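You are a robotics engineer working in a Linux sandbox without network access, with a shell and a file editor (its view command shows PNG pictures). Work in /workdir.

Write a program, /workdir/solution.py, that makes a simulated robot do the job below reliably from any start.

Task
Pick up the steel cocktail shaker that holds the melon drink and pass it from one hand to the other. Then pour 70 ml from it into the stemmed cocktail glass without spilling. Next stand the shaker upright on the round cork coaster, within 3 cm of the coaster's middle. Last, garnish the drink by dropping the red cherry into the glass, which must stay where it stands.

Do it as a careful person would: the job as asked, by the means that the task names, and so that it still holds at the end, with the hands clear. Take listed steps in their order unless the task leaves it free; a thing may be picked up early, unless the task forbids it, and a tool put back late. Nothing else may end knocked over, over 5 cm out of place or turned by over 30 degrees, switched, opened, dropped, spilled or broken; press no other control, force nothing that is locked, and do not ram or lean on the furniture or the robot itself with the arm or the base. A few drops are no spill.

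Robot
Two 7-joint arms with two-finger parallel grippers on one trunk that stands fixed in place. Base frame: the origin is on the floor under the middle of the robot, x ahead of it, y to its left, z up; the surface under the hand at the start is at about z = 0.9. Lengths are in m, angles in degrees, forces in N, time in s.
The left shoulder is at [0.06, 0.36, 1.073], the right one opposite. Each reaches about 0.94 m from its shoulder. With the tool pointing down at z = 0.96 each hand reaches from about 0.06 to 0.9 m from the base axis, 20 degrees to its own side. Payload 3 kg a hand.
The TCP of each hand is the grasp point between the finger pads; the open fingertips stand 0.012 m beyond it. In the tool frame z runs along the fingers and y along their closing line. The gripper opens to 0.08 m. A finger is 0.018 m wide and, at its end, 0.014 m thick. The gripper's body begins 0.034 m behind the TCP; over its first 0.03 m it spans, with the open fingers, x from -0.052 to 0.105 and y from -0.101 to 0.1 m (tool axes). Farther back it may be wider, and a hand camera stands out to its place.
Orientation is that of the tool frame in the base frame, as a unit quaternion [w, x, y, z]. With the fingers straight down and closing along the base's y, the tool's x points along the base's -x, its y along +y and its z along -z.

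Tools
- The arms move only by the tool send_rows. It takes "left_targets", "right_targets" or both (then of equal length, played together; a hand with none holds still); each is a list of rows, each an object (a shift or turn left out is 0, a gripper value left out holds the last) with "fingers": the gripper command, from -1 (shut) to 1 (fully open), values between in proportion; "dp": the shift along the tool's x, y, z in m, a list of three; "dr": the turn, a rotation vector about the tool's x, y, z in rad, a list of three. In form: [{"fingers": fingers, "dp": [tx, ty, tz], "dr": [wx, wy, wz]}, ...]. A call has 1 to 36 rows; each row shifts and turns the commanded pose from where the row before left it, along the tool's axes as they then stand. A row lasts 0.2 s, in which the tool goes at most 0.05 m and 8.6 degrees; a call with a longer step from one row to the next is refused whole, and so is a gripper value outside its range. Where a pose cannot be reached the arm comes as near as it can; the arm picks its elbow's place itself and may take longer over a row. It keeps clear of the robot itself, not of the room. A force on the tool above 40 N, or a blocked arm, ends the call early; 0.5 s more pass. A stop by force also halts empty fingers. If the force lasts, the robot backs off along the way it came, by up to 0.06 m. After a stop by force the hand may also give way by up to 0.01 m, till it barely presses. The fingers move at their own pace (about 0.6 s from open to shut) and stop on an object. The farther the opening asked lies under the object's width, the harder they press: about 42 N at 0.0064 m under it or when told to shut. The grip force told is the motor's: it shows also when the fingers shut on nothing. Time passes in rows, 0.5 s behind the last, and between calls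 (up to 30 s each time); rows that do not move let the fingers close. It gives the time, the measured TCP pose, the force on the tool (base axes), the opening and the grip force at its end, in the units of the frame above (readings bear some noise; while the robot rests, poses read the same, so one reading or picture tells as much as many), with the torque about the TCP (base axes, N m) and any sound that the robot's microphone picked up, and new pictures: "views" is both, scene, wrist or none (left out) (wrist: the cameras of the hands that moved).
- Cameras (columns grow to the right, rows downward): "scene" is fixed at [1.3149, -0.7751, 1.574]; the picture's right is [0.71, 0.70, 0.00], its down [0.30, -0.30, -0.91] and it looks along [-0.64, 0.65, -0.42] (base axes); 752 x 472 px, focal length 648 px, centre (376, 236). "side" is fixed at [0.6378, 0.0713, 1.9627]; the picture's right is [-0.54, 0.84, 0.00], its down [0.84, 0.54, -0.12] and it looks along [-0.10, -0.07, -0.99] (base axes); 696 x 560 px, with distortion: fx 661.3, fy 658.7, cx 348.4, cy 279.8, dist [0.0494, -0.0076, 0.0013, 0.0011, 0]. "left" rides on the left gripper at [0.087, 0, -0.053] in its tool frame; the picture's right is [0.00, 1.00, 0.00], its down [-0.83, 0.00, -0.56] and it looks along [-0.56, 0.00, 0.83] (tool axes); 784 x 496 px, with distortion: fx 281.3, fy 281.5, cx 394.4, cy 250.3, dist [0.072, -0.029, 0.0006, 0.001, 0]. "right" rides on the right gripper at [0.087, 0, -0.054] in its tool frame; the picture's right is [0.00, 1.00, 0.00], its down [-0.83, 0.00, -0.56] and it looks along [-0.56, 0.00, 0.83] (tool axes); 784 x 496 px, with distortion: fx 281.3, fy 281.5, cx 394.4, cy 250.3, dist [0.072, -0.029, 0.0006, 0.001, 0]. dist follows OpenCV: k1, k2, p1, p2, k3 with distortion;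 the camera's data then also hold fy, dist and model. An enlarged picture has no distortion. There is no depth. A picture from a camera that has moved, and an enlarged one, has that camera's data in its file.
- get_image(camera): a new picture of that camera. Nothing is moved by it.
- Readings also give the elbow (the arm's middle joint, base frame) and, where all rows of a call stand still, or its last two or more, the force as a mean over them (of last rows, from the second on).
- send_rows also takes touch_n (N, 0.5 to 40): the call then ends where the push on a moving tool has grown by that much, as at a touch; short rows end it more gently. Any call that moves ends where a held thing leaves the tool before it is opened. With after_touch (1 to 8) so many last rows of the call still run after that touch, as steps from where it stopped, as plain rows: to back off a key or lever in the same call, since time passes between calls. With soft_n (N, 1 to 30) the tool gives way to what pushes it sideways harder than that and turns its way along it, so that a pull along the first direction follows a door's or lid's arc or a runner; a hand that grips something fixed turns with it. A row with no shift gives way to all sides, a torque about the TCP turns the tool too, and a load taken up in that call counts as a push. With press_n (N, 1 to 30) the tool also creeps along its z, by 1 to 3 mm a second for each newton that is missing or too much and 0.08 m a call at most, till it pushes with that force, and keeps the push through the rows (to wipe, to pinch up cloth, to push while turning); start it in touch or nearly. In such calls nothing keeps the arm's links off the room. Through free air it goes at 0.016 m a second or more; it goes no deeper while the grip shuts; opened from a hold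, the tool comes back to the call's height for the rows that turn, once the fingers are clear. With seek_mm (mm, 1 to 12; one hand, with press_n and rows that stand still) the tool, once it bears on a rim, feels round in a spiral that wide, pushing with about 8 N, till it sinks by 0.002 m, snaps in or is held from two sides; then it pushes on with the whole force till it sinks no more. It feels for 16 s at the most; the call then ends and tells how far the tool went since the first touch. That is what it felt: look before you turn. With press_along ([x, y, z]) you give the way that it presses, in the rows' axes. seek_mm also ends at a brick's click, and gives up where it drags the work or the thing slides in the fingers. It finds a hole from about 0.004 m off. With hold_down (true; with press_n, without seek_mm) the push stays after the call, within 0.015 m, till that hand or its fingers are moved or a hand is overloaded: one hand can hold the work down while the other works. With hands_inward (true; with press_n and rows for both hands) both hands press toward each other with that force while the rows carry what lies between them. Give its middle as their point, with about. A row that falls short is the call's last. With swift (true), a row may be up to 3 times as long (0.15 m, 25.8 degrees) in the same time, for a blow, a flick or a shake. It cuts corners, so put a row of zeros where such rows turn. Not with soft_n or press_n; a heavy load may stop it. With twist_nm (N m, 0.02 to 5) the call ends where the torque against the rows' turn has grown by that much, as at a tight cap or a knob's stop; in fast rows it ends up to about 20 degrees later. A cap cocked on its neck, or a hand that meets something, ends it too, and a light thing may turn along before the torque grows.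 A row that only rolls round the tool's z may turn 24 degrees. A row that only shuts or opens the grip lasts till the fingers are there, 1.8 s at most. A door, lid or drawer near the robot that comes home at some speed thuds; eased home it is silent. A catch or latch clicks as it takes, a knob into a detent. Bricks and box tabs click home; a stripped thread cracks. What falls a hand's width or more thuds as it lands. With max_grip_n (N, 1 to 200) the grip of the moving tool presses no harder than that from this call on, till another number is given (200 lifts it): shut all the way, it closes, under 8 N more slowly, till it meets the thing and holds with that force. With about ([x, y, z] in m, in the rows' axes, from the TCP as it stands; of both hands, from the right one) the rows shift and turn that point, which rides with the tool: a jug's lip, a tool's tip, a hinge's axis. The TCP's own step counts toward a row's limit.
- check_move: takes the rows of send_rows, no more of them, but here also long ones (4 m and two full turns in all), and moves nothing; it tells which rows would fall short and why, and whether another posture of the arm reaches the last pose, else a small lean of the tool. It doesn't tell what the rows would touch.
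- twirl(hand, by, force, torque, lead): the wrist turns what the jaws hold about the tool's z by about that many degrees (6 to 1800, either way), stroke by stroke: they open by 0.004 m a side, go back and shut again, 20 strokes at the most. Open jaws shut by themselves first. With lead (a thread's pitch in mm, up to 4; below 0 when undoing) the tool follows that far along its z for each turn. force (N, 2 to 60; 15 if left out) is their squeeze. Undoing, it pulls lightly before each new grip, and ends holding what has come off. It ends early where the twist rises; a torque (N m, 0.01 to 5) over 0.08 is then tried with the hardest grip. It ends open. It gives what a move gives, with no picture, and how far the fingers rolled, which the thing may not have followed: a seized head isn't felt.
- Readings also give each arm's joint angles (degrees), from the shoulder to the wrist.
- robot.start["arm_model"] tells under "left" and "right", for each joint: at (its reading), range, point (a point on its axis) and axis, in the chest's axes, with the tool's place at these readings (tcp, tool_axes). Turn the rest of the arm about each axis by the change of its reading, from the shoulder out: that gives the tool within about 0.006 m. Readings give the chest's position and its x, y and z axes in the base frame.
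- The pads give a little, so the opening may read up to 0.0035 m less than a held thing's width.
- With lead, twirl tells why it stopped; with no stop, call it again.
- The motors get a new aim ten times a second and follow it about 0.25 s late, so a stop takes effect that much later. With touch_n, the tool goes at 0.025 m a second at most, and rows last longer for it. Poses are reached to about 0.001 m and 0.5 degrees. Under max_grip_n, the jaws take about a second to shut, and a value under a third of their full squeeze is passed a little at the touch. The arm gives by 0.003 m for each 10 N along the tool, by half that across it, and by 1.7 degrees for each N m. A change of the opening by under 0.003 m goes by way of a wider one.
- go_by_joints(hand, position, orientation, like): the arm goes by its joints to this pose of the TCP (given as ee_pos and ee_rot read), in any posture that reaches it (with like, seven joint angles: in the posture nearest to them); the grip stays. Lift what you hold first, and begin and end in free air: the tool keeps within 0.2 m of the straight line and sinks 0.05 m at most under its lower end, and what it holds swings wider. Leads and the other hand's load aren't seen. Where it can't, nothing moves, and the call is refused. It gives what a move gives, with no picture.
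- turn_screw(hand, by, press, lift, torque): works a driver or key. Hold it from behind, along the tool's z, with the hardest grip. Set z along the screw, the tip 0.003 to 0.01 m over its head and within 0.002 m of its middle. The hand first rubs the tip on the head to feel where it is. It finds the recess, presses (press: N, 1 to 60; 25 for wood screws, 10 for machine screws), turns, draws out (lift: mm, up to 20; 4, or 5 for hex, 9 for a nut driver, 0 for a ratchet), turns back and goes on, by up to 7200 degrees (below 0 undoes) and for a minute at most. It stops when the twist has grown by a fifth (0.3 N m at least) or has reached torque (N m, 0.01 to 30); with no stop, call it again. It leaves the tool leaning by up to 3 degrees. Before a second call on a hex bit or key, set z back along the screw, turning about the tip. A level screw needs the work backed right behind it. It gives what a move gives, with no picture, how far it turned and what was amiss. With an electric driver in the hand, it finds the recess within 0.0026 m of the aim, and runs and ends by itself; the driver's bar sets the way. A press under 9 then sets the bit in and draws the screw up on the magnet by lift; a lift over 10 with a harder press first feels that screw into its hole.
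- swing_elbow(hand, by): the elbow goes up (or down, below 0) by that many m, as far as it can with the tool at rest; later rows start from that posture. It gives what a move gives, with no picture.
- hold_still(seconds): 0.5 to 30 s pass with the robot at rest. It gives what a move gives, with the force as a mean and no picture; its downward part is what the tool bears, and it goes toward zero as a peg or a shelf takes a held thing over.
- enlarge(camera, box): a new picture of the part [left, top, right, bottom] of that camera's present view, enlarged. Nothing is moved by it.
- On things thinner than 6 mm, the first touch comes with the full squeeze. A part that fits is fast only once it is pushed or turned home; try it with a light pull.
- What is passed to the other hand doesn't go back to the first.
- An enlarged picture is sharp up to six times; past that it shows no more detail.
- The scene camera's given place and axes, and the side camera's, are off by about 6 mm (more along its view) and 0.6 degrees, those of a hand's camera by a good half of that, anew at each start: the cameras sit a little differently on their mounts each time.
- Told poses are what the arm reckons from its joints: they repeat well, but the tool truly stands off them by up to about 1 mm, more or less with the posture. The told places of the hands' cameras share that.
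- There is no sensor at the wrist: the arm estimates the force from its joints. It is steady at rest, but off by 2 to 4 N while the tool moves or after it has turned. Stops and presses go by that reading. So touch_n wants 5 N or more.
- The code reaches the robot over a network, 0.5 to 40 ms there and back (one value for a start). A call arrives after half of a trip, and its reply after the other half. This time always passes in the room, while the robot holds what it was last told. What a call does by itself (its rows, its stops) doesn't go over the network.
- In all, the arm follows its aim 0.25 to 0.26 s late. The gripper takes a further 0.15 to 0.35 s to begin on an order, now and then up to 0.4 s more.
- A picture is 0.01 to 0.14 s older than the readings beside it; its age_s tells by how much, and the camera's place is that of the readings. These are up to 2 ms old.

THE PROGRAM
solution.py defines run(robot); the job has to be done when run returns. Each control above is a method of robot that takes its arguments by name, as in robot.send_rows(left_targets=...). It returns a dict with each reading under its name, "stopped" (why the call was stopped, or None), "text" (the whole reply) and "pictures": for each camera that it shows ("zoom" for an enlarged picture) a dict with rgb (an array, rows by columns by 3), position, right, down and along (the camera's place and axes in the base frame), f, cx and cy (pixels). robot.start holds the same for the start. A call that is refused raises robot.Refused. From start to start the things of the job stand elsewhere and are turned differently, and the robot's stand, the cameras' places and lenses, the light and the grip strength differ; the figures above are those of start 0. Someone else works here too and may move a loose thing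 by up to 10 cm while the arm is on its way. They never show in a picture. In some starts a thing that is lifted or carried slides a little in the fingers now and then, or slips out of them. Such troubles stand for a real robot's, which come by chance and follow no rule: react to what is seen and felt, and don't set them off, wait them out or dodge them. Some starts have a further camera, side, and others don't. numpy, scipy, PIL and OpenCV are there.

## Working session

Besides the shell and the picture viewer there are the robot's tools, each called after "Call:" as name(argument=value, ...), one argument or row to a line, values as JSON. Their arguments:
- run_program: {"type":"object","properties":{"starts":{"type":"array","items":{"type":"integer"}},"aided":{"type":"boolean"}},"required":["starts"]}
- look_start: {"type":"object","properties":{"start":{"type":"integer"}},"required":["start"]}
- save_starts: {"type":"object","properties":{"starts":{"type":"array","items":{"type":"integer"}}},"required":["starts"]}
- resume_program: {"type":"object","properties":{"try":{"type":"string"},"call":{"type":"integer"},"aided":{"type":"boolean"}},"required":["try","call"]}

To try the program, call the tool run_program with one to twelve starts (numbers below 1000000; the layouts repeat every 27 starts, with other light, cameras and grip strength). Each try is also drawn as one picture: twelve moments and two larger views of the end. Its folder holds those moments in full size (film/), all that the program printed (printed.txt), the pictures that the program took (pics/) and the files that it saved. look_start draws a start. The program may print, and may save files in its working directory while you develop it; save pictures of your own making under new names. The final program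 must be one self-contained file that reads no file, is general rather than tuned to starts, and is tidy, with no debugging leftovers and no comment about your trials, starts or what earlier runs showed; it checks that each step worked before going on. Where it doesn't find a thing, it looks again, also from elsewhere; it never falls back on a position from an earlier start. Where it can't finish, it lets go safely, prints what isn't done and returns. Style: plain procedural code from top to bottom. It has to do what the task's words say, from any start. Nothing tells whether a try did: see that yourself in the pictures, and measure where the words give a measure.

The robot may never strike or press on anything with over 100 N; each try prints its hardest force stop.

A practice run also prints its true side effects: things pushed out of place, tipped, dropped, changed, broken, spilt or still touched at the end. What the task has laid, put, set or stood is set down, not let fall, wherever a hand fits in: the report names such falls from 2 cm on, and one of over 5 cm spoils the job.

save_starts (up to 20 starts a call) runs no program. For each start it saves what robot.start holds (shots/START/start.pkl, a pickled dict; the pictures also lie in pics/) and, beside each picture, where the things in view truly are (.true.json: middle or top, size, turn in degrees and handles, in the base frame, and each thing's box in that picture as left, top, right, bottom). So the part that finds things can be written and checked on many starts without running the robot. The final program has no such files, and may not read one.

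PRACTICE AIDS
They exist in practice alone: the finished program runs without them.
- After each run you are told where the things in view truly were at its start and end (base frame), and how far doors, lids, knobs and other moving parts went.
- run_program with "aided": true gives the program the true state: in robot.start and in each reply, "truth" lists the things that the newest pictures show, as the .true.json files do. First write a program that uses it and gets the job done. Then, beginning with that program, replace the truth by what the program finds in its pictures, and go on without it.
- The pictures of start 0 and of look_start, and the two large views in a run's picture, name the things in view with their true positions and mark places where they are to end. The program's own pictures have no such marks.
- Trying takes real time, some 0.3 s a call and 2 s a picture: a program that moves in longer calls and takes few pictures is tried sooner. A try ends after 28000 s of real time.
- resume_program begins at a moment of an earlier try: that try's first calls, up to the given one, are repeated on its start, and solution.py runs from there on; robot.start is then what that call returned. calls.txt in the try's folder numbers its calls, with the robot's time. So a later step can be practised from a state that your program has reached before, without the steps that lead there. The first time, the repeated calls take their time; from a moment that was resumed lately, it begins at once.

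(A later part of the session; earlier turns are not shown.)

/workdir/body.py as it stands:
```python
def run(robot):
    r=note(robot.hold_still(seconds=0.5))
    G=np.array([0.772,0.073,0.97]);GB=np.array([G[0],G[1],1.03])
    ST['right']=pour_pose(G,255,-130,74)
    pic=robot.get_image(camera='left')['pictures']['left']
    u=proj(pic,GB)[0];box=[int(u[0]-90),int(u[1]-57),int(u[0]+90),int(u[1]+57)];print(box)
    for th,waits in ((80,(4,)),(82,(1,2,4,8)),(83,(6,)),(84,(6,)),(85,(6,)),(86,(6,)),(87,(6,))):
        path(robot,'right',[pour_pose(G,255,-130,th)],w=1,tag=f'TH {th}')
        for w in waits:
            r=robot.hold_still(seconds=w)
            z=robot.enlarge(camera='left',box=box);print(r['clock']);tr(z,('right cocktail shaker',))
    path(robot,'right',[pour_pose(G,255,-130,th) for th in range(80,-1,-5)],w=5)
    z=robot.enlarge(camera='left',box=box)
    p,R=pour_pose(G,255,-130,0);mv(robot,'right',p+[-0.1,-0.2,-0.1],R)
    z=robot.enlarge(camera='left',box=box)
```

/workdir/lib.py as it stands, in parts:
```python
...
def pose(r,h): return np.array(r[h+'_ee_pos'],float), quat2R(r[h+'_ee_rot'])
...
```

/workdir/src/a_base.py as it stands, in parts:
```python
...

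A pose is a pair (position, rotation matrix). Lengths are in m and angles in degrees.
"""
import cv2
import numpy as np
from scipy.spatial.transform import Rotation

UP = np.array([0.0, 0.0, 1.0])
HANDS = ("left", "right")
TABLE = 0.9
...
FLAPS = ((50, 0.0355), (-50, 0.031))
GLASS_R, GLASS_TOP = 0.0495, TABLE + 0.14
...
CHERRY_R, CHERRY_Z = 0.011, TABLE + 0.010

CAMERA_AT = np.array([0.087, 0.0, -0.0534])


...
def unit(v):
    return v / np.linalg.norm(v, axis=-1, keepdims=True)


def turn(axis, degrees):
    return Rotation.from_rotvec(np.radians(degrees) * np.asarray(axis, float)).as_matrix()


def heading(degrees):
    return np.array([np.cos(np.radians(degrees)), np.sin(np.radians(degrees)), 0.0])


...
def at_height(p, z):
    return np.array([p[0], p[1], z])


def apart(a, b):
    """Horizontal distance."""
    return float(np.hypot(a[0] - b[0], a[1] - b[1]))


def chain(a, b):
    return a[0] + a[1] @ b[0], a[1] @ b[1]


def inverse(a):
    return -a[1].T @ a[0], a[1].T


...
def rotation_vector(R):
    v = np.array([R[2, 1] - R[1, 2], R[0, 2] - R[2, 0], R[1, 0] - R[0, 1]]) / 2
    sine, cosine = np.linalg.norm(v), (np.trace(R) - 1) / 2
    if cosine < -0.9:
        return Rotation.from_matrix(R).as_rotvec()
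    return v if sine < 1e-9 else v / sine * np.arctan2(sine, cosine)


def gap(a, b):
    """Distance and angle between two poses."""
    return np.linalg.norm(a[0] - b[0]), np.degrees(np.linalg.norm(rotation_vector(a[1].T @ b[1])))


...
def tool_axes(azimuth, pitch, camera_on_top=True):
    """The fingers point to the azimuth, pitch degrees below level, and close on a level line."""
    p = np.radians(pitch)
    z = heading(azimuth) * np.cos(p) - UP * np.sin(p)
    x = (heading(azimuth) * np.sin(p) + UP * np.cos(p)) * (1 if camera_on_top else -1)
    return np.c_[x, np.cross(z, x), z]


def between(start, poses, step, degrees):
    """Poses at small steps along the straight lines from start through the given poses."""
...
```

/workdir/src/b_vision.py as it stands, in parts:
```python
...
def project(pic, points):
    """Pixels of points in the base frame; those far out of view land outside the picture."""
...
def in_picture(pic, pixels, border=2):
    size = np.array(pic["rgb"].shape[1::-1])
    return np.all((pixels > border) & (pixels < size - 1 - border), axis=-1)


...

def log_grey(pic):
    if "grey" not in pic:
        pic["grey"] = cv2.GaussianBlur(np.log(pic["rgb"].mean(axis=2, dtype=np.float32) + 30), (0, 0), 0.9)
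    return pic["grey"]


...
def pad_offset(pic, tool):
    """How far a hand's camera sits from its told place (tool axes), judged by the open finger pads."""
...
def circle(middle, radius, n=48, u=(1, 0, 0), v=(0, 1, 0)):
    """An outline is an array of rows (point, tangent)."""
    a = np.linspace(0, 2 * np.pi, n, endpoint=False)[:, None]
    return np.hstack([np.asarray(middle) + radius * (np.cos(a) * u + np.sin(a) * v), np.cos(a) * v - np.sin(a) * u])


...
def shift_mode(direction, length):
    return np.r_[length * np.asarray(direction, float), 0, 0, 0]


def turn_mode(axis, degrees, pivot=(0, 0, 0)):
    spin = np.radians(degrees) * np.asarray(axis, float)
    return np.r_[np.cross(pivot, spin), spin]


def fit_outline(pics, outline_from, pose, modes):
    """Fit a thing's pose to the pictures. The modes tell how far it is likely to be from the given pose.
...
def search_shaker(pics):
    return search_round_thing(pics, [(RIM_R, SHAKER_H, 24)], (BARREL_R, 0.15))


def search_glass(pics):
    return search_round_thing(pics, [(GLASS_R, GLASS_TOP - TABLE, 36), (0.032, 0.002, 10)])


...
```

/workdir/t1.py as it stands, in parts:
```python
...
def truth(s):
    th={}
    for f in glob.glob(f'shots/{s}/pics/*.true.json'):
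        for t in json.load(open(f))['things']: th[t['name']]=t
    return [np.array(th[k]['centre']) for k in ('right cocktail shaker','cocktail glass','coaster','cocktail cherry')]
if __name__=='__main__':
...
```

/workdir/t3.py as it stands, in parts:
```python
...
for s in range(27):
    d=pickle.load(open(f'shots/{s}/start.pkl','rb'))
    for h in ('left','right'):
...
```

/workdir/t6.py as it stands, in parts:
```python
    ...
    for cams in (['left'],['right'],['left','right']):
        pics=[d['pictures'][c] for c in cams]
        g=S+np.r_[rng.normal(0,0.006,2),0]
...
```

View /workdir/tmp/m.png

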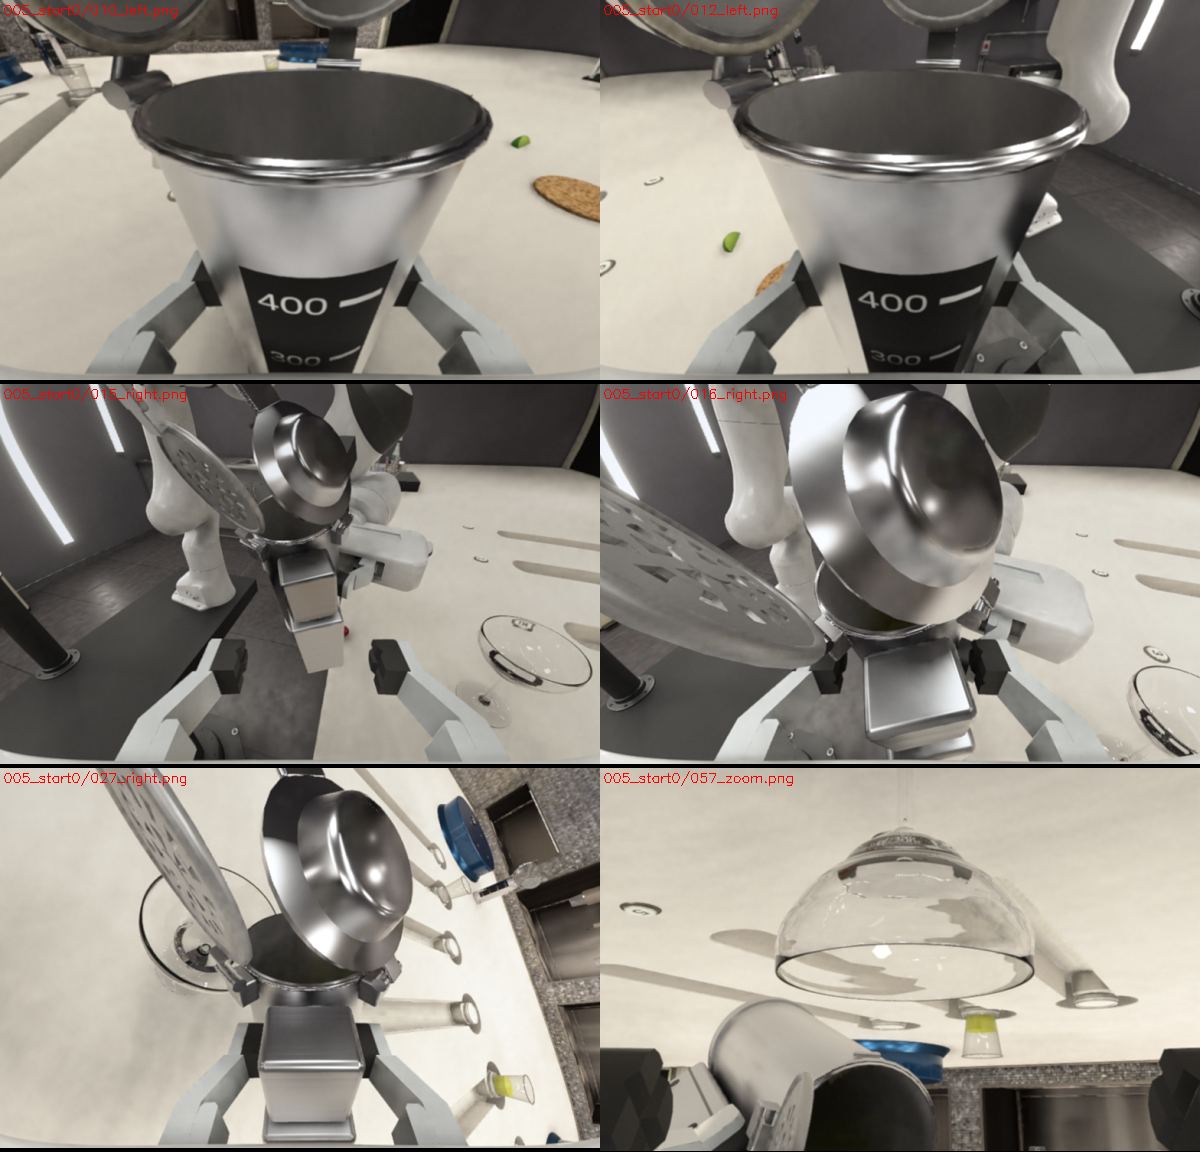

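```bash
cd /workdir; cat > src/c_arms.py <<'E'
# ---------------------------------------------------------------- a model of the arms

def read_arm(start, hand):
    model = start["arm_model"][hand]
    chest, chest_axes = np.array(start["chest position"]), np.array(start["chest axes"]).T
    axes = unit(np.array(model["axis"]) @ chest_axes.T)
    low, high = np.radians(model["range"]).T
    return {"at": np.radians(model["at"]), "low": low, "high": high, "axes": axes,
            "points": np.array(model["point"]) @ chest_axes.T + chest,
            "skew": np.array([np.cross(np.eye(3), axis) for axis in axes]),
            "tcp": chest_axes @ model["tcp"] + chest,
            "tool": Rotation.from_matrix(chest_axes @ np.array(model["tool_axes"]).T).as_matrix()}


def arm_frames(arm, q):
    """Tool positions and rotations, and the joints' points and axes, for rows of joint angles (rad)."""
    change = (q - arm["at"])[..., None, None]
    turns = np.eye(3) + np.sin(change) * arm["skew"] + (1 - np.cos(change)) * (arm["skew"] @ arm["skew"])
    R, t = np.tile(np.eye(3), (len(q), 1, 1)), np.zeros((len(q), 3))
    points, axes = np.empty((2, len(q), 7, 3))
    for i in range(7):
        points[:, i], axes[:, i] = R @ arm["points"][i] + t, R @ arm["axes"][i]
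        R = R @ turns[:, i]
        t = points[:, i] - R @ arm["points"][i]
    return R @ arm["tcp"] + t, R @ arm["tool"], points, axes


def solve_joints(arm, q, positions, rotations, rounds, ease):
    """Joint angles near q for the tool poses, eased away from the limits, and by how much they miss."""
    for k in range(rounds + 1):
        tcp, R, points, axes = arm_frames(arm, q)
        twist = np.cross(R, rotations, axis=1).sum(axis=2) / 2
        miss = np.hstack([positions - tcp, 0.3 * twist])
        if k == rounds:
            return q, np.linalg.norm(miss, axis=1) + ((R * rotations).sum(axis=(1, 2)) < 0)
        J = np.concatenate([np.cross(axes, tcp[:, None] - points), 0.3 * axes], axis=2).transpose(0, 2, 1)
        drift = -ease * (k < rounds - 2) * (2 * (q - arm["low"]) / (arm["high"] - arm["low"]) - 1)[..., None] ** 5
        Jt = J.transpose(0, 2, 1)
        step = (drift + Jt @ np.linalg.solve(J @ Jt + 1e-4 * np.eye(6), miss[..., None] - J @ drift))[..., 0]
        step /= np.maximum(1, abs(step).max(axis=1, keepdims=True) / 0.35)
        q = np.clip(q + step, arm["low"], arm["high"])


def joint_margin(arm, q):
    return np.degrees(np.minimum(q - arm["low"], arm["high"] - q).min(axis=-1))


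def postures_at(arm, pose, count=6):
    """Some clearly different postures that reach a pose with the elbow up."""
    seeds = np.random.default_rng(0).uniform([-60, -50, -60, 50, -150, 20, -150], [60, 60, 60, 160, 150, 140, 100], (80, 7))
    q, miss = solve_joints(arm, np.radians(seeds), pose[0][None], pose[1][None], 40, 0.1)
    fitting = q[(miss < 0.001) & (joint_margin(arm, q) > 8) & (abs(q[:, [0, 2]]).max(axis=1) < np.radians(75))]
    chosen = []
    for posture in sorted(fitting, key=lambda f: abs(f[2])):
        if all(abs(posture - other).max() > np.radians(18) for other in chosen):
            chosen.append(posture)
    return chosen[:count]


# ---------------------------------------------------------------- keeping clear

# Balls are rows (x, y, z, radius). Obstacles are upright drums with rounded edges:
# rows (x, y, radius, bottom, top, rounding).
HAND_BALLS = np.array([[0, y, -0.066, 0.034] for y in (-0.07, -0.035, 0, 0.035, 0.07)]
                      + [[-0.028, 0, -0.066, 0.026], [0.045, 0, -0.07, 0.028], [0.082, 0, -0.066, 0.03],
                         [0, 0, -0.13, 0.047], [0, 0, -0.18, 0.05], [0, 0, -0.22, 0.052]])
SHAKER_BALLS = np.array([[0, 0, z, 0.038] for z in (0.03, 0.065, 0.1, 0.135)]
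                        + [[0.047, 0, z, 0.026] for z in (0.02, 0.055, 0.09, 0.125)]
                        + [[*(0.052 * heading(azimuth))[:2], 0.208, 0.045] for azimuth, _ in FLAPS])


def placed(pose, balls):
    return np.c_[balls[:, :3] @ pose[1].T + pose[0], balls[:, 3]]


def finger_balls(width):
    return np.array([[0, side * (width / 2 + out), z, radius] for side in (-1, 1)
                     for out, z, radius in ((0.006, 0.002, 0.011), (0.011, -0.02, 0.015))])


def arm_balls(arm, q, tool_balls):
    """For each posture, balls that cover the arm and the given balls in its tool frame."""
    tcp, R, points, axes = arm_frames(arm, q)
    shoulder, elbow, wrist, side = points[:, 1], points[:, 3], points[:, 4], axes[:, 5]
    forearm = axes[:, 4] * np.sign((axes[:, 4] * (wrist - elbow)).sum(axis=1, keepdims=True))
    links = [(shoulder, 0.11), ((shoulder + points[:, 2]) / 2, 0.08), (points[:, 2], 0.08), (elbow, 0.1),
             (wrist - 0.3 * forearm, 0.07), (wrist - 0.21 * forearm, 0.062), (wrist, 0.06),
             (wrist + 0.045 * side, 0.058), (wrist + 0.085 * side, 0.048), (wrist - 0.02 * side, 0.06),
             (wrist - 0.07 * forearm + 0.085 * side, 0.04), (wrist - 0.14 * forearm + 0.06 * side, 0.045)]
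    middles = np.concatenate([tool_balls[:, :3] @ R.transpose(0, 2, 1) + tcp[:, None],
                              np.stack([middle for middle, _ in links], axis=1)], axis=1)
    radii = np.r_[tool_balls[:, 3], [radius for _, radius in links]]
    return np.concatenate([middles, np.broadcast_to(radii[:, None], (len(q), len(radii), 1))], axis=2)


def as_obstacles(balls):
    x, y, z, radius = balls.T
    return np.c_[x, y, 0 * x, z, z, radius]


def clearance(balls, obstacles):
    """The least distance from each set of balls to the obstacles."""
    x, y, z, radius = np.moveaxis(balls.astype(np.float32), -1, 0)[..., None]
    ox, oy, wide, bottom, top, rounding = obstacles.astype(np.float32).T
    beside = np.maximum(np.sqrt((x - ox) ** 2 + (y - oy) ** 2) - wide, 0)
    beyond = np.maximum(np.maximum(bottom - z, z - top), 0)
    return (np.sqrt(beside ** 2 + beyond ** 2) - rounding - radius).min(axis=(-1, -2))


def rehearse(arm, q, legs):
    """Follow many paths on the model at once, each from its own posture in q.

    A leg is (the end pose of each path, balls that ride on the tool, obstacles). Returns how good each
    path is (0 if it cannot be done, 1 with room to spare all the way) and the posture at its end.
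    """
    q = np.array(q)
    grade = np.ones(len(q))
    positions, rotations = arm_frames(arm, q)[:2]
    for poses, tool_balls, obstacles in legs:
        ends, end_rotations = np.array([p for p, _ in poses]), np.array([R for _, R in poses])
        spins = Rotation.from_matrix(rotations.transpose(0, 2, 1) @ end_rotations).as_rotvec()
        steps = 1 + int(max(np.linalg.norm(ends - positions, axis=1).max() / 0.04, np.linalg.norm(spins, axis=1).max() / 0.2))
        for k in np.arange(1, steps + 1) / steps:
            live = np.flatnonzero(grade > 0)
            if not len(live):
                return np.zeros(len(q)), q
            before = q[live]
            q[live], miss = solve_joints(arm, before, (positions + k * (ends - positions))[live],
                                         rotations[live] @ Rotation.from_rotvec(k * spins[live]).as_matrix(), 3, 0.05)
            balls = arm_balls(arm, q[live], tool_balls)
            arm_height = (balls[..., 2] - balls[..., 3])[:, len(tool_balls):].min(axis=1) - TABLE
            grade[live] = np.min([grade[live], (miss < 0.002) * 1.0, (joint_margin(arm, q[live]) - 2) / 18,
                                  (40 - np.degrees(abs(q[live] - before).max(axis=1))) / 15,
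                                  (arm_height - 0.015) / 0.045, clearance(balls, obstacles) / 0.03], axis=0)
        positions, rotations = ends, end_rotations
    return np.maximum(grade, 0), q


E
cat > dv.py <<'E'
import json,pickle,glob,time,sys,os
for f in sorted(glob.glob('/workdir/src/[a-y]_*.py')): exec(compile(open(f).read(),f,'exec'))
np.set_printoptions(precision=4,suppress=True,linewidth=170)
def things(s):
    th={}
    for f in glob.glob(f'shots/{s}/pics/*.true.json'):
        for t in json.load(open(f))['things']: th[t['name']]=t
    return th
def truth(s):
    th=things(s)
    o=[np.array(th[k]['centre']) for k in ('right cocktail shaker','cocktail glass','coaster','cocktail cherry')]
    o[0]=o[0]-[0.016,0,0.079];return o
def tpose(r,h):
    q=r[h+'_ee_rot'];return np.array(r[h+'_ee_pos'],float),Rotation.from_quat([*q[1:],q[0]]).as_matrix()
def load(f):
    d=json.load(open(f.replace('.png','.json')))
    for k in ('position','right','down','along','dist'):
        if k in d: d[k]=np.array(d[k],float)
    d['camera']=f.split('_')[-1][:-4]
    d['rgb']=cv2.imread(f)[:,:,::-1].copy();return d
def start(s,cal=True):
    d=pickle.load(open(f'shots/{s}/start.pkl','rb'))
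    for c,p in d['pictures'].items():
        p['camera']=c
        if c in HANDS and cal:
            t=tpose(d,c);o=pad_offset(p,t);p['off']=o
            if o is not None: p['position']=p['position']+t[1]@o
    return d
def overlay(pic,outline_from,pose,s=1,col=(0,255,0),im=None):
    if im is None: im=cv2.resize(pic['rgb'][:,:,::-1],None,fx=s,fy=s,interpolation=cv2.INTER_CUBIC)
    o=outline_from(pose[1].T@(pic['position']-pose[0]))
    for u in project(pic,o[:,:3]@pose[1].T+pose[0]):
        if abs(u).max()<3000: cv2.circle(im,tuple(np.round(((u+0.5)*s-0.5)*16).astype(int)),16,col,-1,cv2.LINE_AA,4)
    return im
E
cat > t7.py <<'E'
exec(open('dv.py').read())
import re
d=start(0,False);A={h:read_arm(d,h) for h in HANDS}
L=[l for l in open('runs/005_start0/printed.txt')]
for h in HANDS:
    Q=[np.array(eval(re.search(r' q (\[.*?\])',l).group(1))) for l in L if l.startswith('    '+h)]
    for a,b in zip(Q,Q[1:]):
        if abs(a-b).max()<3: continue
        p,R=arm_frames(A[h],np.radians([b]))[:2]
        g,q=rehearse(A[h],np.radians([a]),[([(p[0],R[0])],HAND_BALLS,np.array([[9,9,0,0,0,0.]]))])
        print(h,b,np.round(np.degrees(q[0])-b,1),g)
pic=load('runs/005_start0/pics/027_scene.png');im=pic['rgb'][:,:,::-1].copy()
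for l in L:
    if 'TH 54' in l: break
    for h in HANDS:
        if l.startswith('    '+h): A[h]['q']=np.radians(eval(re.search(r' q (\[.*?\])',l).group(1)))
for h in HANDS:
    for b in arm_balls(A[h],A[h]['q'][None],np.vstack([HAND_BALLS,finger_balls(0.06)]))[0]:
        u=project(pic,b[:3]);r=pic['f']*b[3]/((b[:3]-pic['position'])@pic['along'])
        cv2.circle(im,tuple(u.astype(int)),int(r),(0,0,255) if h=='left' else (255,0,0),1,cv2.LINE_AA)
cv2.imwrite('tmp/m.png',im)
for s in range(27):
    print(s,[(k,t['centre'],t.get('size')) for k,t in things(s).items() if 'cocktail' not in k and k!='coaster'])
E
python3 t7.py
```

```text
left [ 7.2 28.5  4.  63.5  0.  97.  10.9] [ 0.1 -0.  -0.1  0.   0.  -0.  -0. ] [1.]
left [-18.8 -26.8  20.  146.9 132.8  44.2  46.3] [ 14.9   1.8 -13.5  -0.9  -0.1  -4.6  -4.9] [1.]
left [-20.5   3.9  21.1 147.9 146.5  62.1  13.8] [-1.8  0.1  1.8 -0.  -0.  -0.1 -0.1] [0.8629]
left [-17.   13.4  22.5 135.5 150.   56.2  10.8] [-0.5  0.1  0.5 -0.  -0.  -0.1 -0.1] [0.6682]
left [-15.6  -5.8  23.2 131.9 143.4  40.2  30.7] [-1.  -0.   1.   0.  -0.   0.1  0.1] [0.7291]
left [ -6.6   3.   25.6 125.5  88.9  84.   51.9] [-1.3  0.   1.3  0.  -0.  -0.1  0. ] [1.]
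left [-12.7   3.4  19.  124.2  81.2  94.4  52.2] [-0.4  0.   0.4  0.  -0.  -0.   0. ] [1.]
left [-18.7   1.   12.5 112.8  77.6 107.9  63.8] [-0.4  0.   0.4  0.  -0.  -0.   0. ] [1.]
left [ 13.9  -6.7   6.9 120.6   6.3  31.4  -8.4] [-18.5  -0.6  17.9  -0.1   4.3   0.3  -2.9] [1.]
left [ 14.3  -1.    7.2 129.3   7.9  16.9 -10.3] [ 0.1  0.  -0.1  0.  -0.  -0.   0. ] [1.]
right [-26.3   3.   29.3 122.7  81.7  99.   54.1] [ 34.2  -0.4 -34.8  -0.    1.    1.5  -0.2] [1.]
right [-20.8   1.2  33.5 124.9  87.9  91.6  54. ] [-0.6  0.   0.6  0.  -0.  -0.   0. ] [1.]
right [-8.5 36.3 34.8 81.5 87.4 49.7 62.1] [ 2.2 -0.8 -3.3 -0.   1.8  1.3 -0. ] [1.]
right [ 3.6 32.1 23.7 85.  59.3 30.6 49.4] [ 0.5 -0.1 -0.7 -0.   0.5  0.2 -0.2] [1.]
right [10.7 29.6 17.9 87.7 47.6 22.6 50.8] [-0.  0.  0.  0. -0. -0.  0.] [1.]
right [12.9 28.9 16.1 88.8 44.5 20.  51.7] [ 0. -0. -0. -0.  0.  0. -0.] [1.]
right [15.2 28.4 13.9 89.5 40.9 18.2 53. ] [ 0. -0. -0. -0.  0.  0. -0.] [1.]
0 []
1 []
2 []
3 [('lime wedge', [0.591, -0.35, 0.909], [0.048, 0.021, 0.018])]
4 []
5 []
6 []
7 []
8 []
9 []
10 []
11 []
12 []
13 []
14 []
15 []
16 []
17 []
18 []
19 []
20 [('lime wedge', [0.722, -0.4, 0.909], [0.048, 0.021, 0.018])]
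21 []
22 []
23 []
24 []
25 []
26 []
```

View /workdir/tmp/m.png

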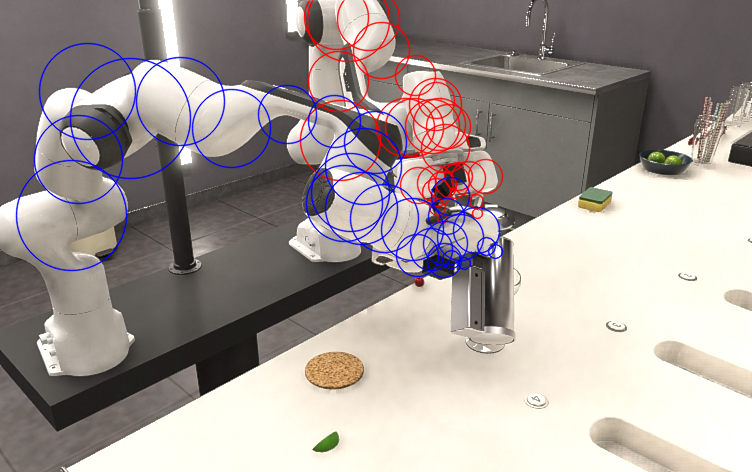

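```bash
cd /workdir; python3 - <<'E'
s=open('src/c_arms.py').read()
a=s.index('def arm_balls');
s=s[:a]+'''def arm_balls(arm, q, tool_balls):
    """For each posture, the given balls of its tool frame and then balls that cover the links."""
    tcp, R, points, axes = arm_frames(arm, q)
    shoulder, elbow, wrist, side = points[:, 1], points[:, 3], points[:, 4], axes[:, 5]
    forearm = axes[:, 4] * np.sign((axes[:, 4] * (wrist - elbow)).sum(axis=1, keepdims=True))
    links = [(shoulder, 0.11), ((shoulder + points[:, 2]) / 2, 0.08), (points[:, 2], 0.08), (elbow, 0.1),
             (wrist - 0.3 * forearm, 0.07), (wrist - 0.21 * forearm, 0.062), (wrist, 0.06),
             (wrist + 0.045 * side, 0.058), (wrist + 0.085 * side, 0.048), (wrist - 0.02 * side, 0.06),
             (wrist - 0.07 * forearm + 0.085 * side, 0.04), (wrist - 0.14 * forearm + 0.06 * side, 0.045)]
    riding = np.concatenate([tool_balls[..., :3] @ R.transpose(0, 2, 1) + tcp[:, None], tool_balls[..., 3:]], axis=2)
    return np.concatenate([riding] + [np.c_[middle, np.full(len(q), radius)][:, None] for middle, radius in links], axis=1)


def as_obstacles(balls):
    x, y, z, radius = balls.T
    return np.c_[x, y, 0 * x, z, z, radius]


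def clearance(balls, obstacles):
    """The least distance from each set of balls to its obstacles."""
    x, y, z, radius = np.moveaxis(balls.astype(np.float32), -1, 0)[..., None]
    ox, oy, wide, bottom, top, rounding = np.moveaxis(obstacles.astype(np.float32), -1, 0)[..., None, :]
    beside = np.maximum(np.sqrt((x - ox) ** 2 + (y - oy) ** 2) - wide, 0)
    beyond = np.maximum(np.maximum(bottom - z, z - top), 0)
    return (np.sqrt(beside ** 2 + beyond ** 2) - rounding - radius).min(axis=(-1, -2))


def rehearse(arm, postures, paths):
    """Grade paths on the model, each from its own posture: 0 if it cannot be done, 1 with room to spare.

    A path is a list of straight legs (end pose, balls that ride on the tool, obstacles).
    """
    q = np.array(postures)
    grade = np.ones(len(q))
    positions, rotations = arm_frames(arm, q)[:2]
    for legs in zip(*paths):
        poses, riding, obstacles = zip(*legs)
        ends, end_rotations = (np.array(part) for part in zip(*poses))
        riding, obstacles = np.array(riding), np.array(obstacles)
        spins = Rotation.from_matrix(rotations.transpose(0, 2, 1) @ end_rotations).as_rotvec()
        steps = 1 + int(max(np.linalg.norm(ends - positions, axis=1).max() / 0.04, np.linalg.norm(spins, axis=1).max() / 0.2))
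        for k in np.arange(1, steps + 1) / steps:
            live = np.flatnonzero(grade > 0)
            if not len(live):
                return np.zeros(len(q))
            before = q[live]
            q[live], miss = solve_joints(arm, before, (positions + k * (ends - positions))[live],
                                         rotations[live] @ Rotation.from_rotvec(k * spins[live]).as_matrix(), 3, 0.03)
            balls = arm_balls(arm, q[live], riding[live])
            links_height = (balls[..., 2] - balls[..., 3])[:, riding.shape[1]:].min(axis=1) - TABLE
            grade[live] = np.min([grade[live], miss < 0.002, (joint_margin(arm, q[live]) - 2) / 18,
                                  (40 - np.degrees(abs(q[live] - before).max(axis=1))) / 15,
                                  (links_height - 0.015) / 0.045, clearance(balls, obstacles[live]) / 0.03], axis=0)
        positions, rotations = ends, end_rotations
    return np.maximum(grade, 0)


'''
open('src/c_arms.py','w').write(s)
s=open('src/a_base.py').read()
s=s.replace('import cv2\n','from itertools import product\nfrom types import SimpleNamespace\n\nimport cv2\n')
s=s.replace('UP = np.array([0.0, 0.0, 1.0])\n','AHEAD, LEFT, UP = np.eye(3)\n')
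s=s.replace('CAMERA_AT = np.array([0.087, 0.0, -0.0534])\n','''CAMERA_AT, CAMERA_DIP = np.array([0.087, 0.0, -0.0534]), 34.3
BARREL_GRIP_H, BLOCK_GRIP_H = 0.108, 0.082
CARRY_Z = GLASS_TOP + 0.035
CLEAR_Z = 1.33


class Setback(Exception):
    """Something did not go as planned."""
''')
open('src/a_base.py','w').write(s)
E
cat > src/d_moves.py <<'E'
# ---------------------------------------------------------------- moving

def tool_pose(w, hand):
    return np.array(w.now[hand + "_ee_pos"]), Rotation.from_quat(np.roll(w.now[hand + "_ee_rot"], -1)).as_matrix()


def posture(w, hand):
    return np.radians(w.now[hand + "_joint angles"])


def width(w, hand):
    return w.now[hand + "_grip_width"]


def other(hand):
    return HANDS[hand == "left"]


def set_fingers(w, hand, opening, **options):
    w.now = w.robot.send_rows(**{hand + "_targets": [{"fingers": opening / 0.04 - 1}]}, **options)


def send_path(w, hand, poses, step=0.035, degrees=7, start=None, **options):
    """Move along straight lines through the poses. Returns why the arm stopped early, or None."""
    here, rows = start or tool_pose(w, hand), []
    for pose in between(here, poses, step, degrees):
        rows.append({"dp": (here[1].T @ (pose[0] - here[0])).tolist(), "dr": rotation_vector(here[1].T @ pose[1]).tolist()})
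        here = pose
    for k in range(0, len(rows), 36):
        w.now = w.robot.send_rows(**{hand + "_targets": rows[k:k + 36]}, **options)
        if w.now["stopped"]:
            return w.now["stopped"]
    return None


def move(w, hand, poses, **options):
    stopped = send_path(w, hand, poses, **options)
    distance, angle = gap(tool_pose(w, hand), poses[-1])
    if stopped or distance > 0.01 or angle > 5:
        raise Setback(f"the {hand} hand did not get there ({stopped or 'it fell short'})")


def riding_balls(opening=0.08, hold=None):
    """Balls for the hand and, given its pose in the tool frame, the shaker."""
    return np.vstack([HAND_BALLS, finger_balls(opening)] + ([placed(hold, SHAKER_BALLS)] if hold else []))


def present_balls(w, hand):
    return riding_balls(width(w, hand), w.hold if w.holder == hand else None)


def obstacles_for(w, hand, but=()):
    """The other arm and the things on the bar top."""
    beside = other(hand)
    load = riding_balls(width(w, beside), w.hold if w.holder == beside and "shaker" not in but else None)
    rows = list(as_obstacles(arm_balls(w.arms[beside], posture(w, beside)[None], load[None])[0]))
    shapes = {"glass": [(0, 0, GLASS_R + 0.002, 0.075, 0.14), (0, 0, 0.034, 0, 0.075)],
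              "cherry": [(0, 0, CHERRY_R, 0, 0.021)],
              "shaker": [(0, 0, 0.036, 0, 0.165), (0.048, 0, 0.026, 0, 0.155)]
              + [(*(0.052 * heading(azimuth))[:2], 0.036, 0.16, 0.265) for azimuth, _ in FLAPS]}
    for name, pose in w.things.items():
        if name in shapes and name not in but:
            rows += [[*(pose[0] + pose[1] @ [x, y, 0])[:2], radius, TABLE + bottom, TABLE + top, 0]
                     for x, y, radius, bottom, top in shapes[name]]
    return np.array(rows)


def best_of(grades, costs):
    """The index of the best path that can be done, or None."""
    worth = np.where(grades > 0, np.sqrt(grades) - costs, -np.inf)
    return int(np.argmax(worth)) if grades.max() > 0 else None


def choose(w, hand, paths, costs, purpose):
    """The index of the best of the paths from where the arm stands."""
    best = best_of(rehearse(w.arms[hand], [posture(w, hand)] * len(paths), paths), np.array(costs))
    if best is None:
        raise Setback(f"the {hand} hand has no clear way to {purpose}")
    return best


def raised(pose):
    return at_height(pose[0], max(pose[0][2], CLEAR_Z)), pose[1]


def plan_approach(w, hand, paths, costs):
    """The best way onto one of the paths: straight, over the top, or over the top in another posture.

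    Returns its worth, the path's index, the poses on the way and the other posture; or None.
    """
    arm, here, q = w.arms[hand], tool_pose(w, hand), posture(w, hand)
    free = present_balls(w, hand), obstacles_for(w, hand)
    over = raised(here)

    def graded(ways):
        grades = rehearse(arm, [q if new is None else new for _, _, new, _ in ways],
                          [[(pose, *free) for pose in lead] + paths[k] for k, lead, new, _ in ways])
        extra = np.array([costs[k] + cost for k, _, _, cost in ways])
        best = best_of(grades, extra)
        return [] if best is None else [(np.sqrt(grades[best]) - extra[best], *ways[best][:3])]

    ways = [(k, [here, here], None, 0.0) for k in range(len(paths))]
    ways += [(k, [over, raised(path[0][0])], None, 0.05) for k, path in enumerate(paths)]
    plans = graded(ways)
    if (not plans or plans[0][0] < 0.65 - min(costs)) and w.holder is None and rehearse(arm, [q], [[(over, *free)]])[0] > 0:
        known, ways = {}, []
        for k, path in enumerate(paths):
            top = raised(path[0][0])
            key = top[0].tobytes() + top[1].tobytes()
            if key not in known:
                known[key] = postures_at(arm, top)
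            ways += [(k, [top], new, 0.15) for new in known[key]]
        plans += graded(ways) if ways else []
    return max(plans, key=lambda plan: plan[0], default=None)


def approach(w, hand, paths, costs, purpose):
    """Bring the hand to the first pose of the best of the paths and return that path's index."""
    for _ in range(3):
        plan = plan_approach(w, hand, paths, costs)
        if plan is None:
            break
        _, k, lead, new_posture = plan
        if new_posture is None:
            move(w, hand, lead + [paths[k][0][0]])
            return k
        move(w, hand, [raised(tool_pose(w, hand))])
        w.now = w.robot.go_by_joints(hand=hand, position=lead[0][0].tolist(), like=np.degrees(new_posture).tolist(),
                                     orientation=np.roll(Rotation.from_matrix(lead[0][1]).as_quat(), 1).tolist())
    raise Setback(f"the {hand} hand has no clear way to {purpose}")


E
cat > src/e_look.py <<'E'
# ---------------------------------------------------------------- looking

def corrected(w, camera, pic):
    """The picture with its camera's name and, for a hand's camera, its truer place."""
    pic = dict(pic, camera=camera)
    if camera in HANDS:
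        pic["position"] = pic["position"] + tool_pose(w, camera)[1] @ w.offsets[camera]
    return pic


def picture(w, camera):
    return corrected(w, camera, w.robot.get_image(camera=camera)["pictures"][camera])


def facing(pics, point):
    """The pictures that show this point, those of the hands if there are any."""
    showing = [pic for pic in pics if (point - pic["position"]) @ pic["along"] > 0.03
               and in_picture(pic, project(pic, point), 15)]
    return [pic for pic in showing if pic["camera"] in HANDS] or showing


def best_fit(pics, guesses, outline_from, modes, height):
    """The best supported fit of any guess to any one picture."""
    fits = []
    for guess in guesses:
        for pic in facing(pics, at_height(guess[0], height)):
            distance = np.linalg.norm(guess[0] - pic["position"])
            pose, support = fit_outline([pic], outline_from, guess, modes)
            fits.append((support - 0.3 * distance, support, pose))
    return max(fits, key=lambda fit: fit[0], default=(0, 0, None))[1:]


def spot_shaker(w, pics):
    known = w.things.get("shaker")
    modes = [shift_mode(AHEAD, 0.01), shift_mode(LEFT, 0.01), turn_mode(UP, 20)]
    places = [place for place, _ in search_shaker(pics)[:2]]
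    for spin in (0, 60, -60, 120, -120, 180):
        R = turn(UP, spin) @ (known[1] if known else np.eye(3))
        guesses = [(place, R) for place in places + ([known[0]] if known else [])]
        support, pose = best_fit(pics, guesses, shaker_outline, modes, TABLE + 0.12)
        if support > 0.45:
            return pose
    return None


def spot_glass(w, pics):
    places = [place for place, _ in search_glass(pics)[:2]] + ([w.things["glass"][0]] if "glass" in w.things else [])
    support, pose = best_fit(pics, [(at_height(place, GLASS_TOP), np.eye(3)) for place in places], glass_outline,
                             [shift_mode(AHEAD, 0.01), shift_mode(LEFT, 0.01)], GLASS_TOP)
    return pose if support > 0.55 else None


def best_find(pics, find):
    """The find of the picture that shows the thing best, hands' cameras and near ones first."""
    finds = [(found, pic) for found, pic in zip(map(find, pics), pics) if found]
    worth = [fit - 0.4 * np.linalg.norm(place - pic["position"]) + 0.15 * (pic["camera"] in HANDS) for (place, fit), pic in finds]
    return (finds[int(np.argmax(worth))][0][0], np.eye(3)) if finds else None


def spot_coaster(w, pics):
    return best_find(pics, find_coaster)


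def spot_cherry(w, pics):
    return best_find(pics, find_cherry)


SPOTTERS = {"shaker": spot_shaker, "glass": spot_glass, "coaster": spot_coaster, "cherry": spot_cherry}


def spot(w, name, pics):
    """Note where the pictures show a thing. Returns how far it is from where it was, or None if unseen."""
    pose = SPOTTERS[name](w, pics)
    if pose is None:
        return None
    shift = apart(pose[0], w.things.get(name, pose)[0])
    w.things[name] = pose
    return shift


def view_pose(target, azimuth, elevation, distance):
    """The tool pose that aims the hand's camera at the target, looking along the azimuth."""
    R = tool_axes(azimuth, elevation - CAMERA_DIP)
    return target - distance * tool_axes(azimuth, elevation)[:, 2] - R @ CAMERA_AT, R


def take_view(w, hand, target, views, costs, obstacles, but=()):
    """Aim the hand's camera at the target from the best of the views (azimuth, elevation, distance)."""
    paths, kept = [], []
    for view, cost in zip(views, costs):
        pose = view_pose(target, *view)
        line = np.c_[np.linspace(target, pose[0] + pose[1] @ CAMERA_AT, 12), np.full(12, 0.01)]
        hidden = np.clip(1 - clearance(line, obstacles_for(w, hand, but)) / 0.04, 0, 1)
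        paths.append([(pose, present_balls(w, hand), obstacles)])
        kept.append(cost + 0.5 * hidden)
    return views[approach(w, hand, paths, kept, "a place to look from")]


def search(w, name):
    """Find a thing anew: with all cameras as they stand, then from other places over the bar top."""
    if spot(w, name, [picture(w, camera) for camera in w.cameras]) is not None:
        return
    for y, hand in ((0.15, "left"), (-0.15, "right"), (0.45, "left"), (-0.4, "right"), (-0.1, "left")):
        if hand == w.holder:
            continue
        views = list(product((-60, -30, 0, 30, 60), (55, 75), (0.5,)))
        try:
            take_view(w, hand, np.array([0.7, y, TABLE]), views, [abs(v[0]) / 600 for v in views], obstacles_for(w, hand))
        except Setback:
            continue
        if spot(w, name, [picture(w, hand)]) is not None:
            return
    raise Setback(f"the {name} is not to be seen")


def survey(w):
    for hand in HANDS:
        offset = pad_offset(w.robot.start["pictures"][hand], tool_pose(w, hand))
        if offset is not None:
            w.offsets[hand] = offset
    pics = [corrected(w, camera, pic) for camera, pic in w.robot.start["pictures"].items()]
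    for name in [name for name in SPOTTERS if spot(w, name, pics) is None]:
        search(w, name)


def held_shaker(w):
    return chain(tool_pose(w, w.holder), w.hold)


def measure_hold(w, pics):
    """Update the shaker's pose in the hand, where it can slide and swing between the pads."""
    tcp, R = inverse(w.hold)
    modes = [shift_mode(R[:, 0], 0.012), shift_mode(R[:, 1], 0.0015), shift_mode(R[:, 2], 0.004),
             turn_mode(R[:, 1], 8, tcp), turn_mode(UP, 3 if w.holder == "left" else 0.5)]
    pose, support = fit_outline([shrunk(pic, 2) for pic in pics], shaker_outline, held_shaker(w), modes)
    if support > 0.3:
        w.hold = chain(inverse(tool_pose(w, w.holder)), pose)
    return support > 0.3


E
python3 - <<'E'
s=open('/workdir/src/b_vision.py').read()
s=s.replace('''def log_grey(pic):''','''def shrunk(pic, factor):
    small = {key: pic[key] for key in ("position", "right", "down", "along", "dist", "camera") if key in pic}
    return dict(small, rgb=cv2.resize(pic["rgb"], None, fx=1 / factor, fy=1 / factor, interpolation=cv2.INTER_AREA),
                f=pic["f"] / factor, fy=pic.get("fy", pic["f"]) / factor,
                cx=(pic["cx"] + 0.5) / factor - 0.5, cy=(pic["cy"] + 0.5) / factor - 0.5)


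def log_grey(pic):''')
open('/workdir/src/b_vision.py','w').write(s)
E
```

```text
(no output)
```

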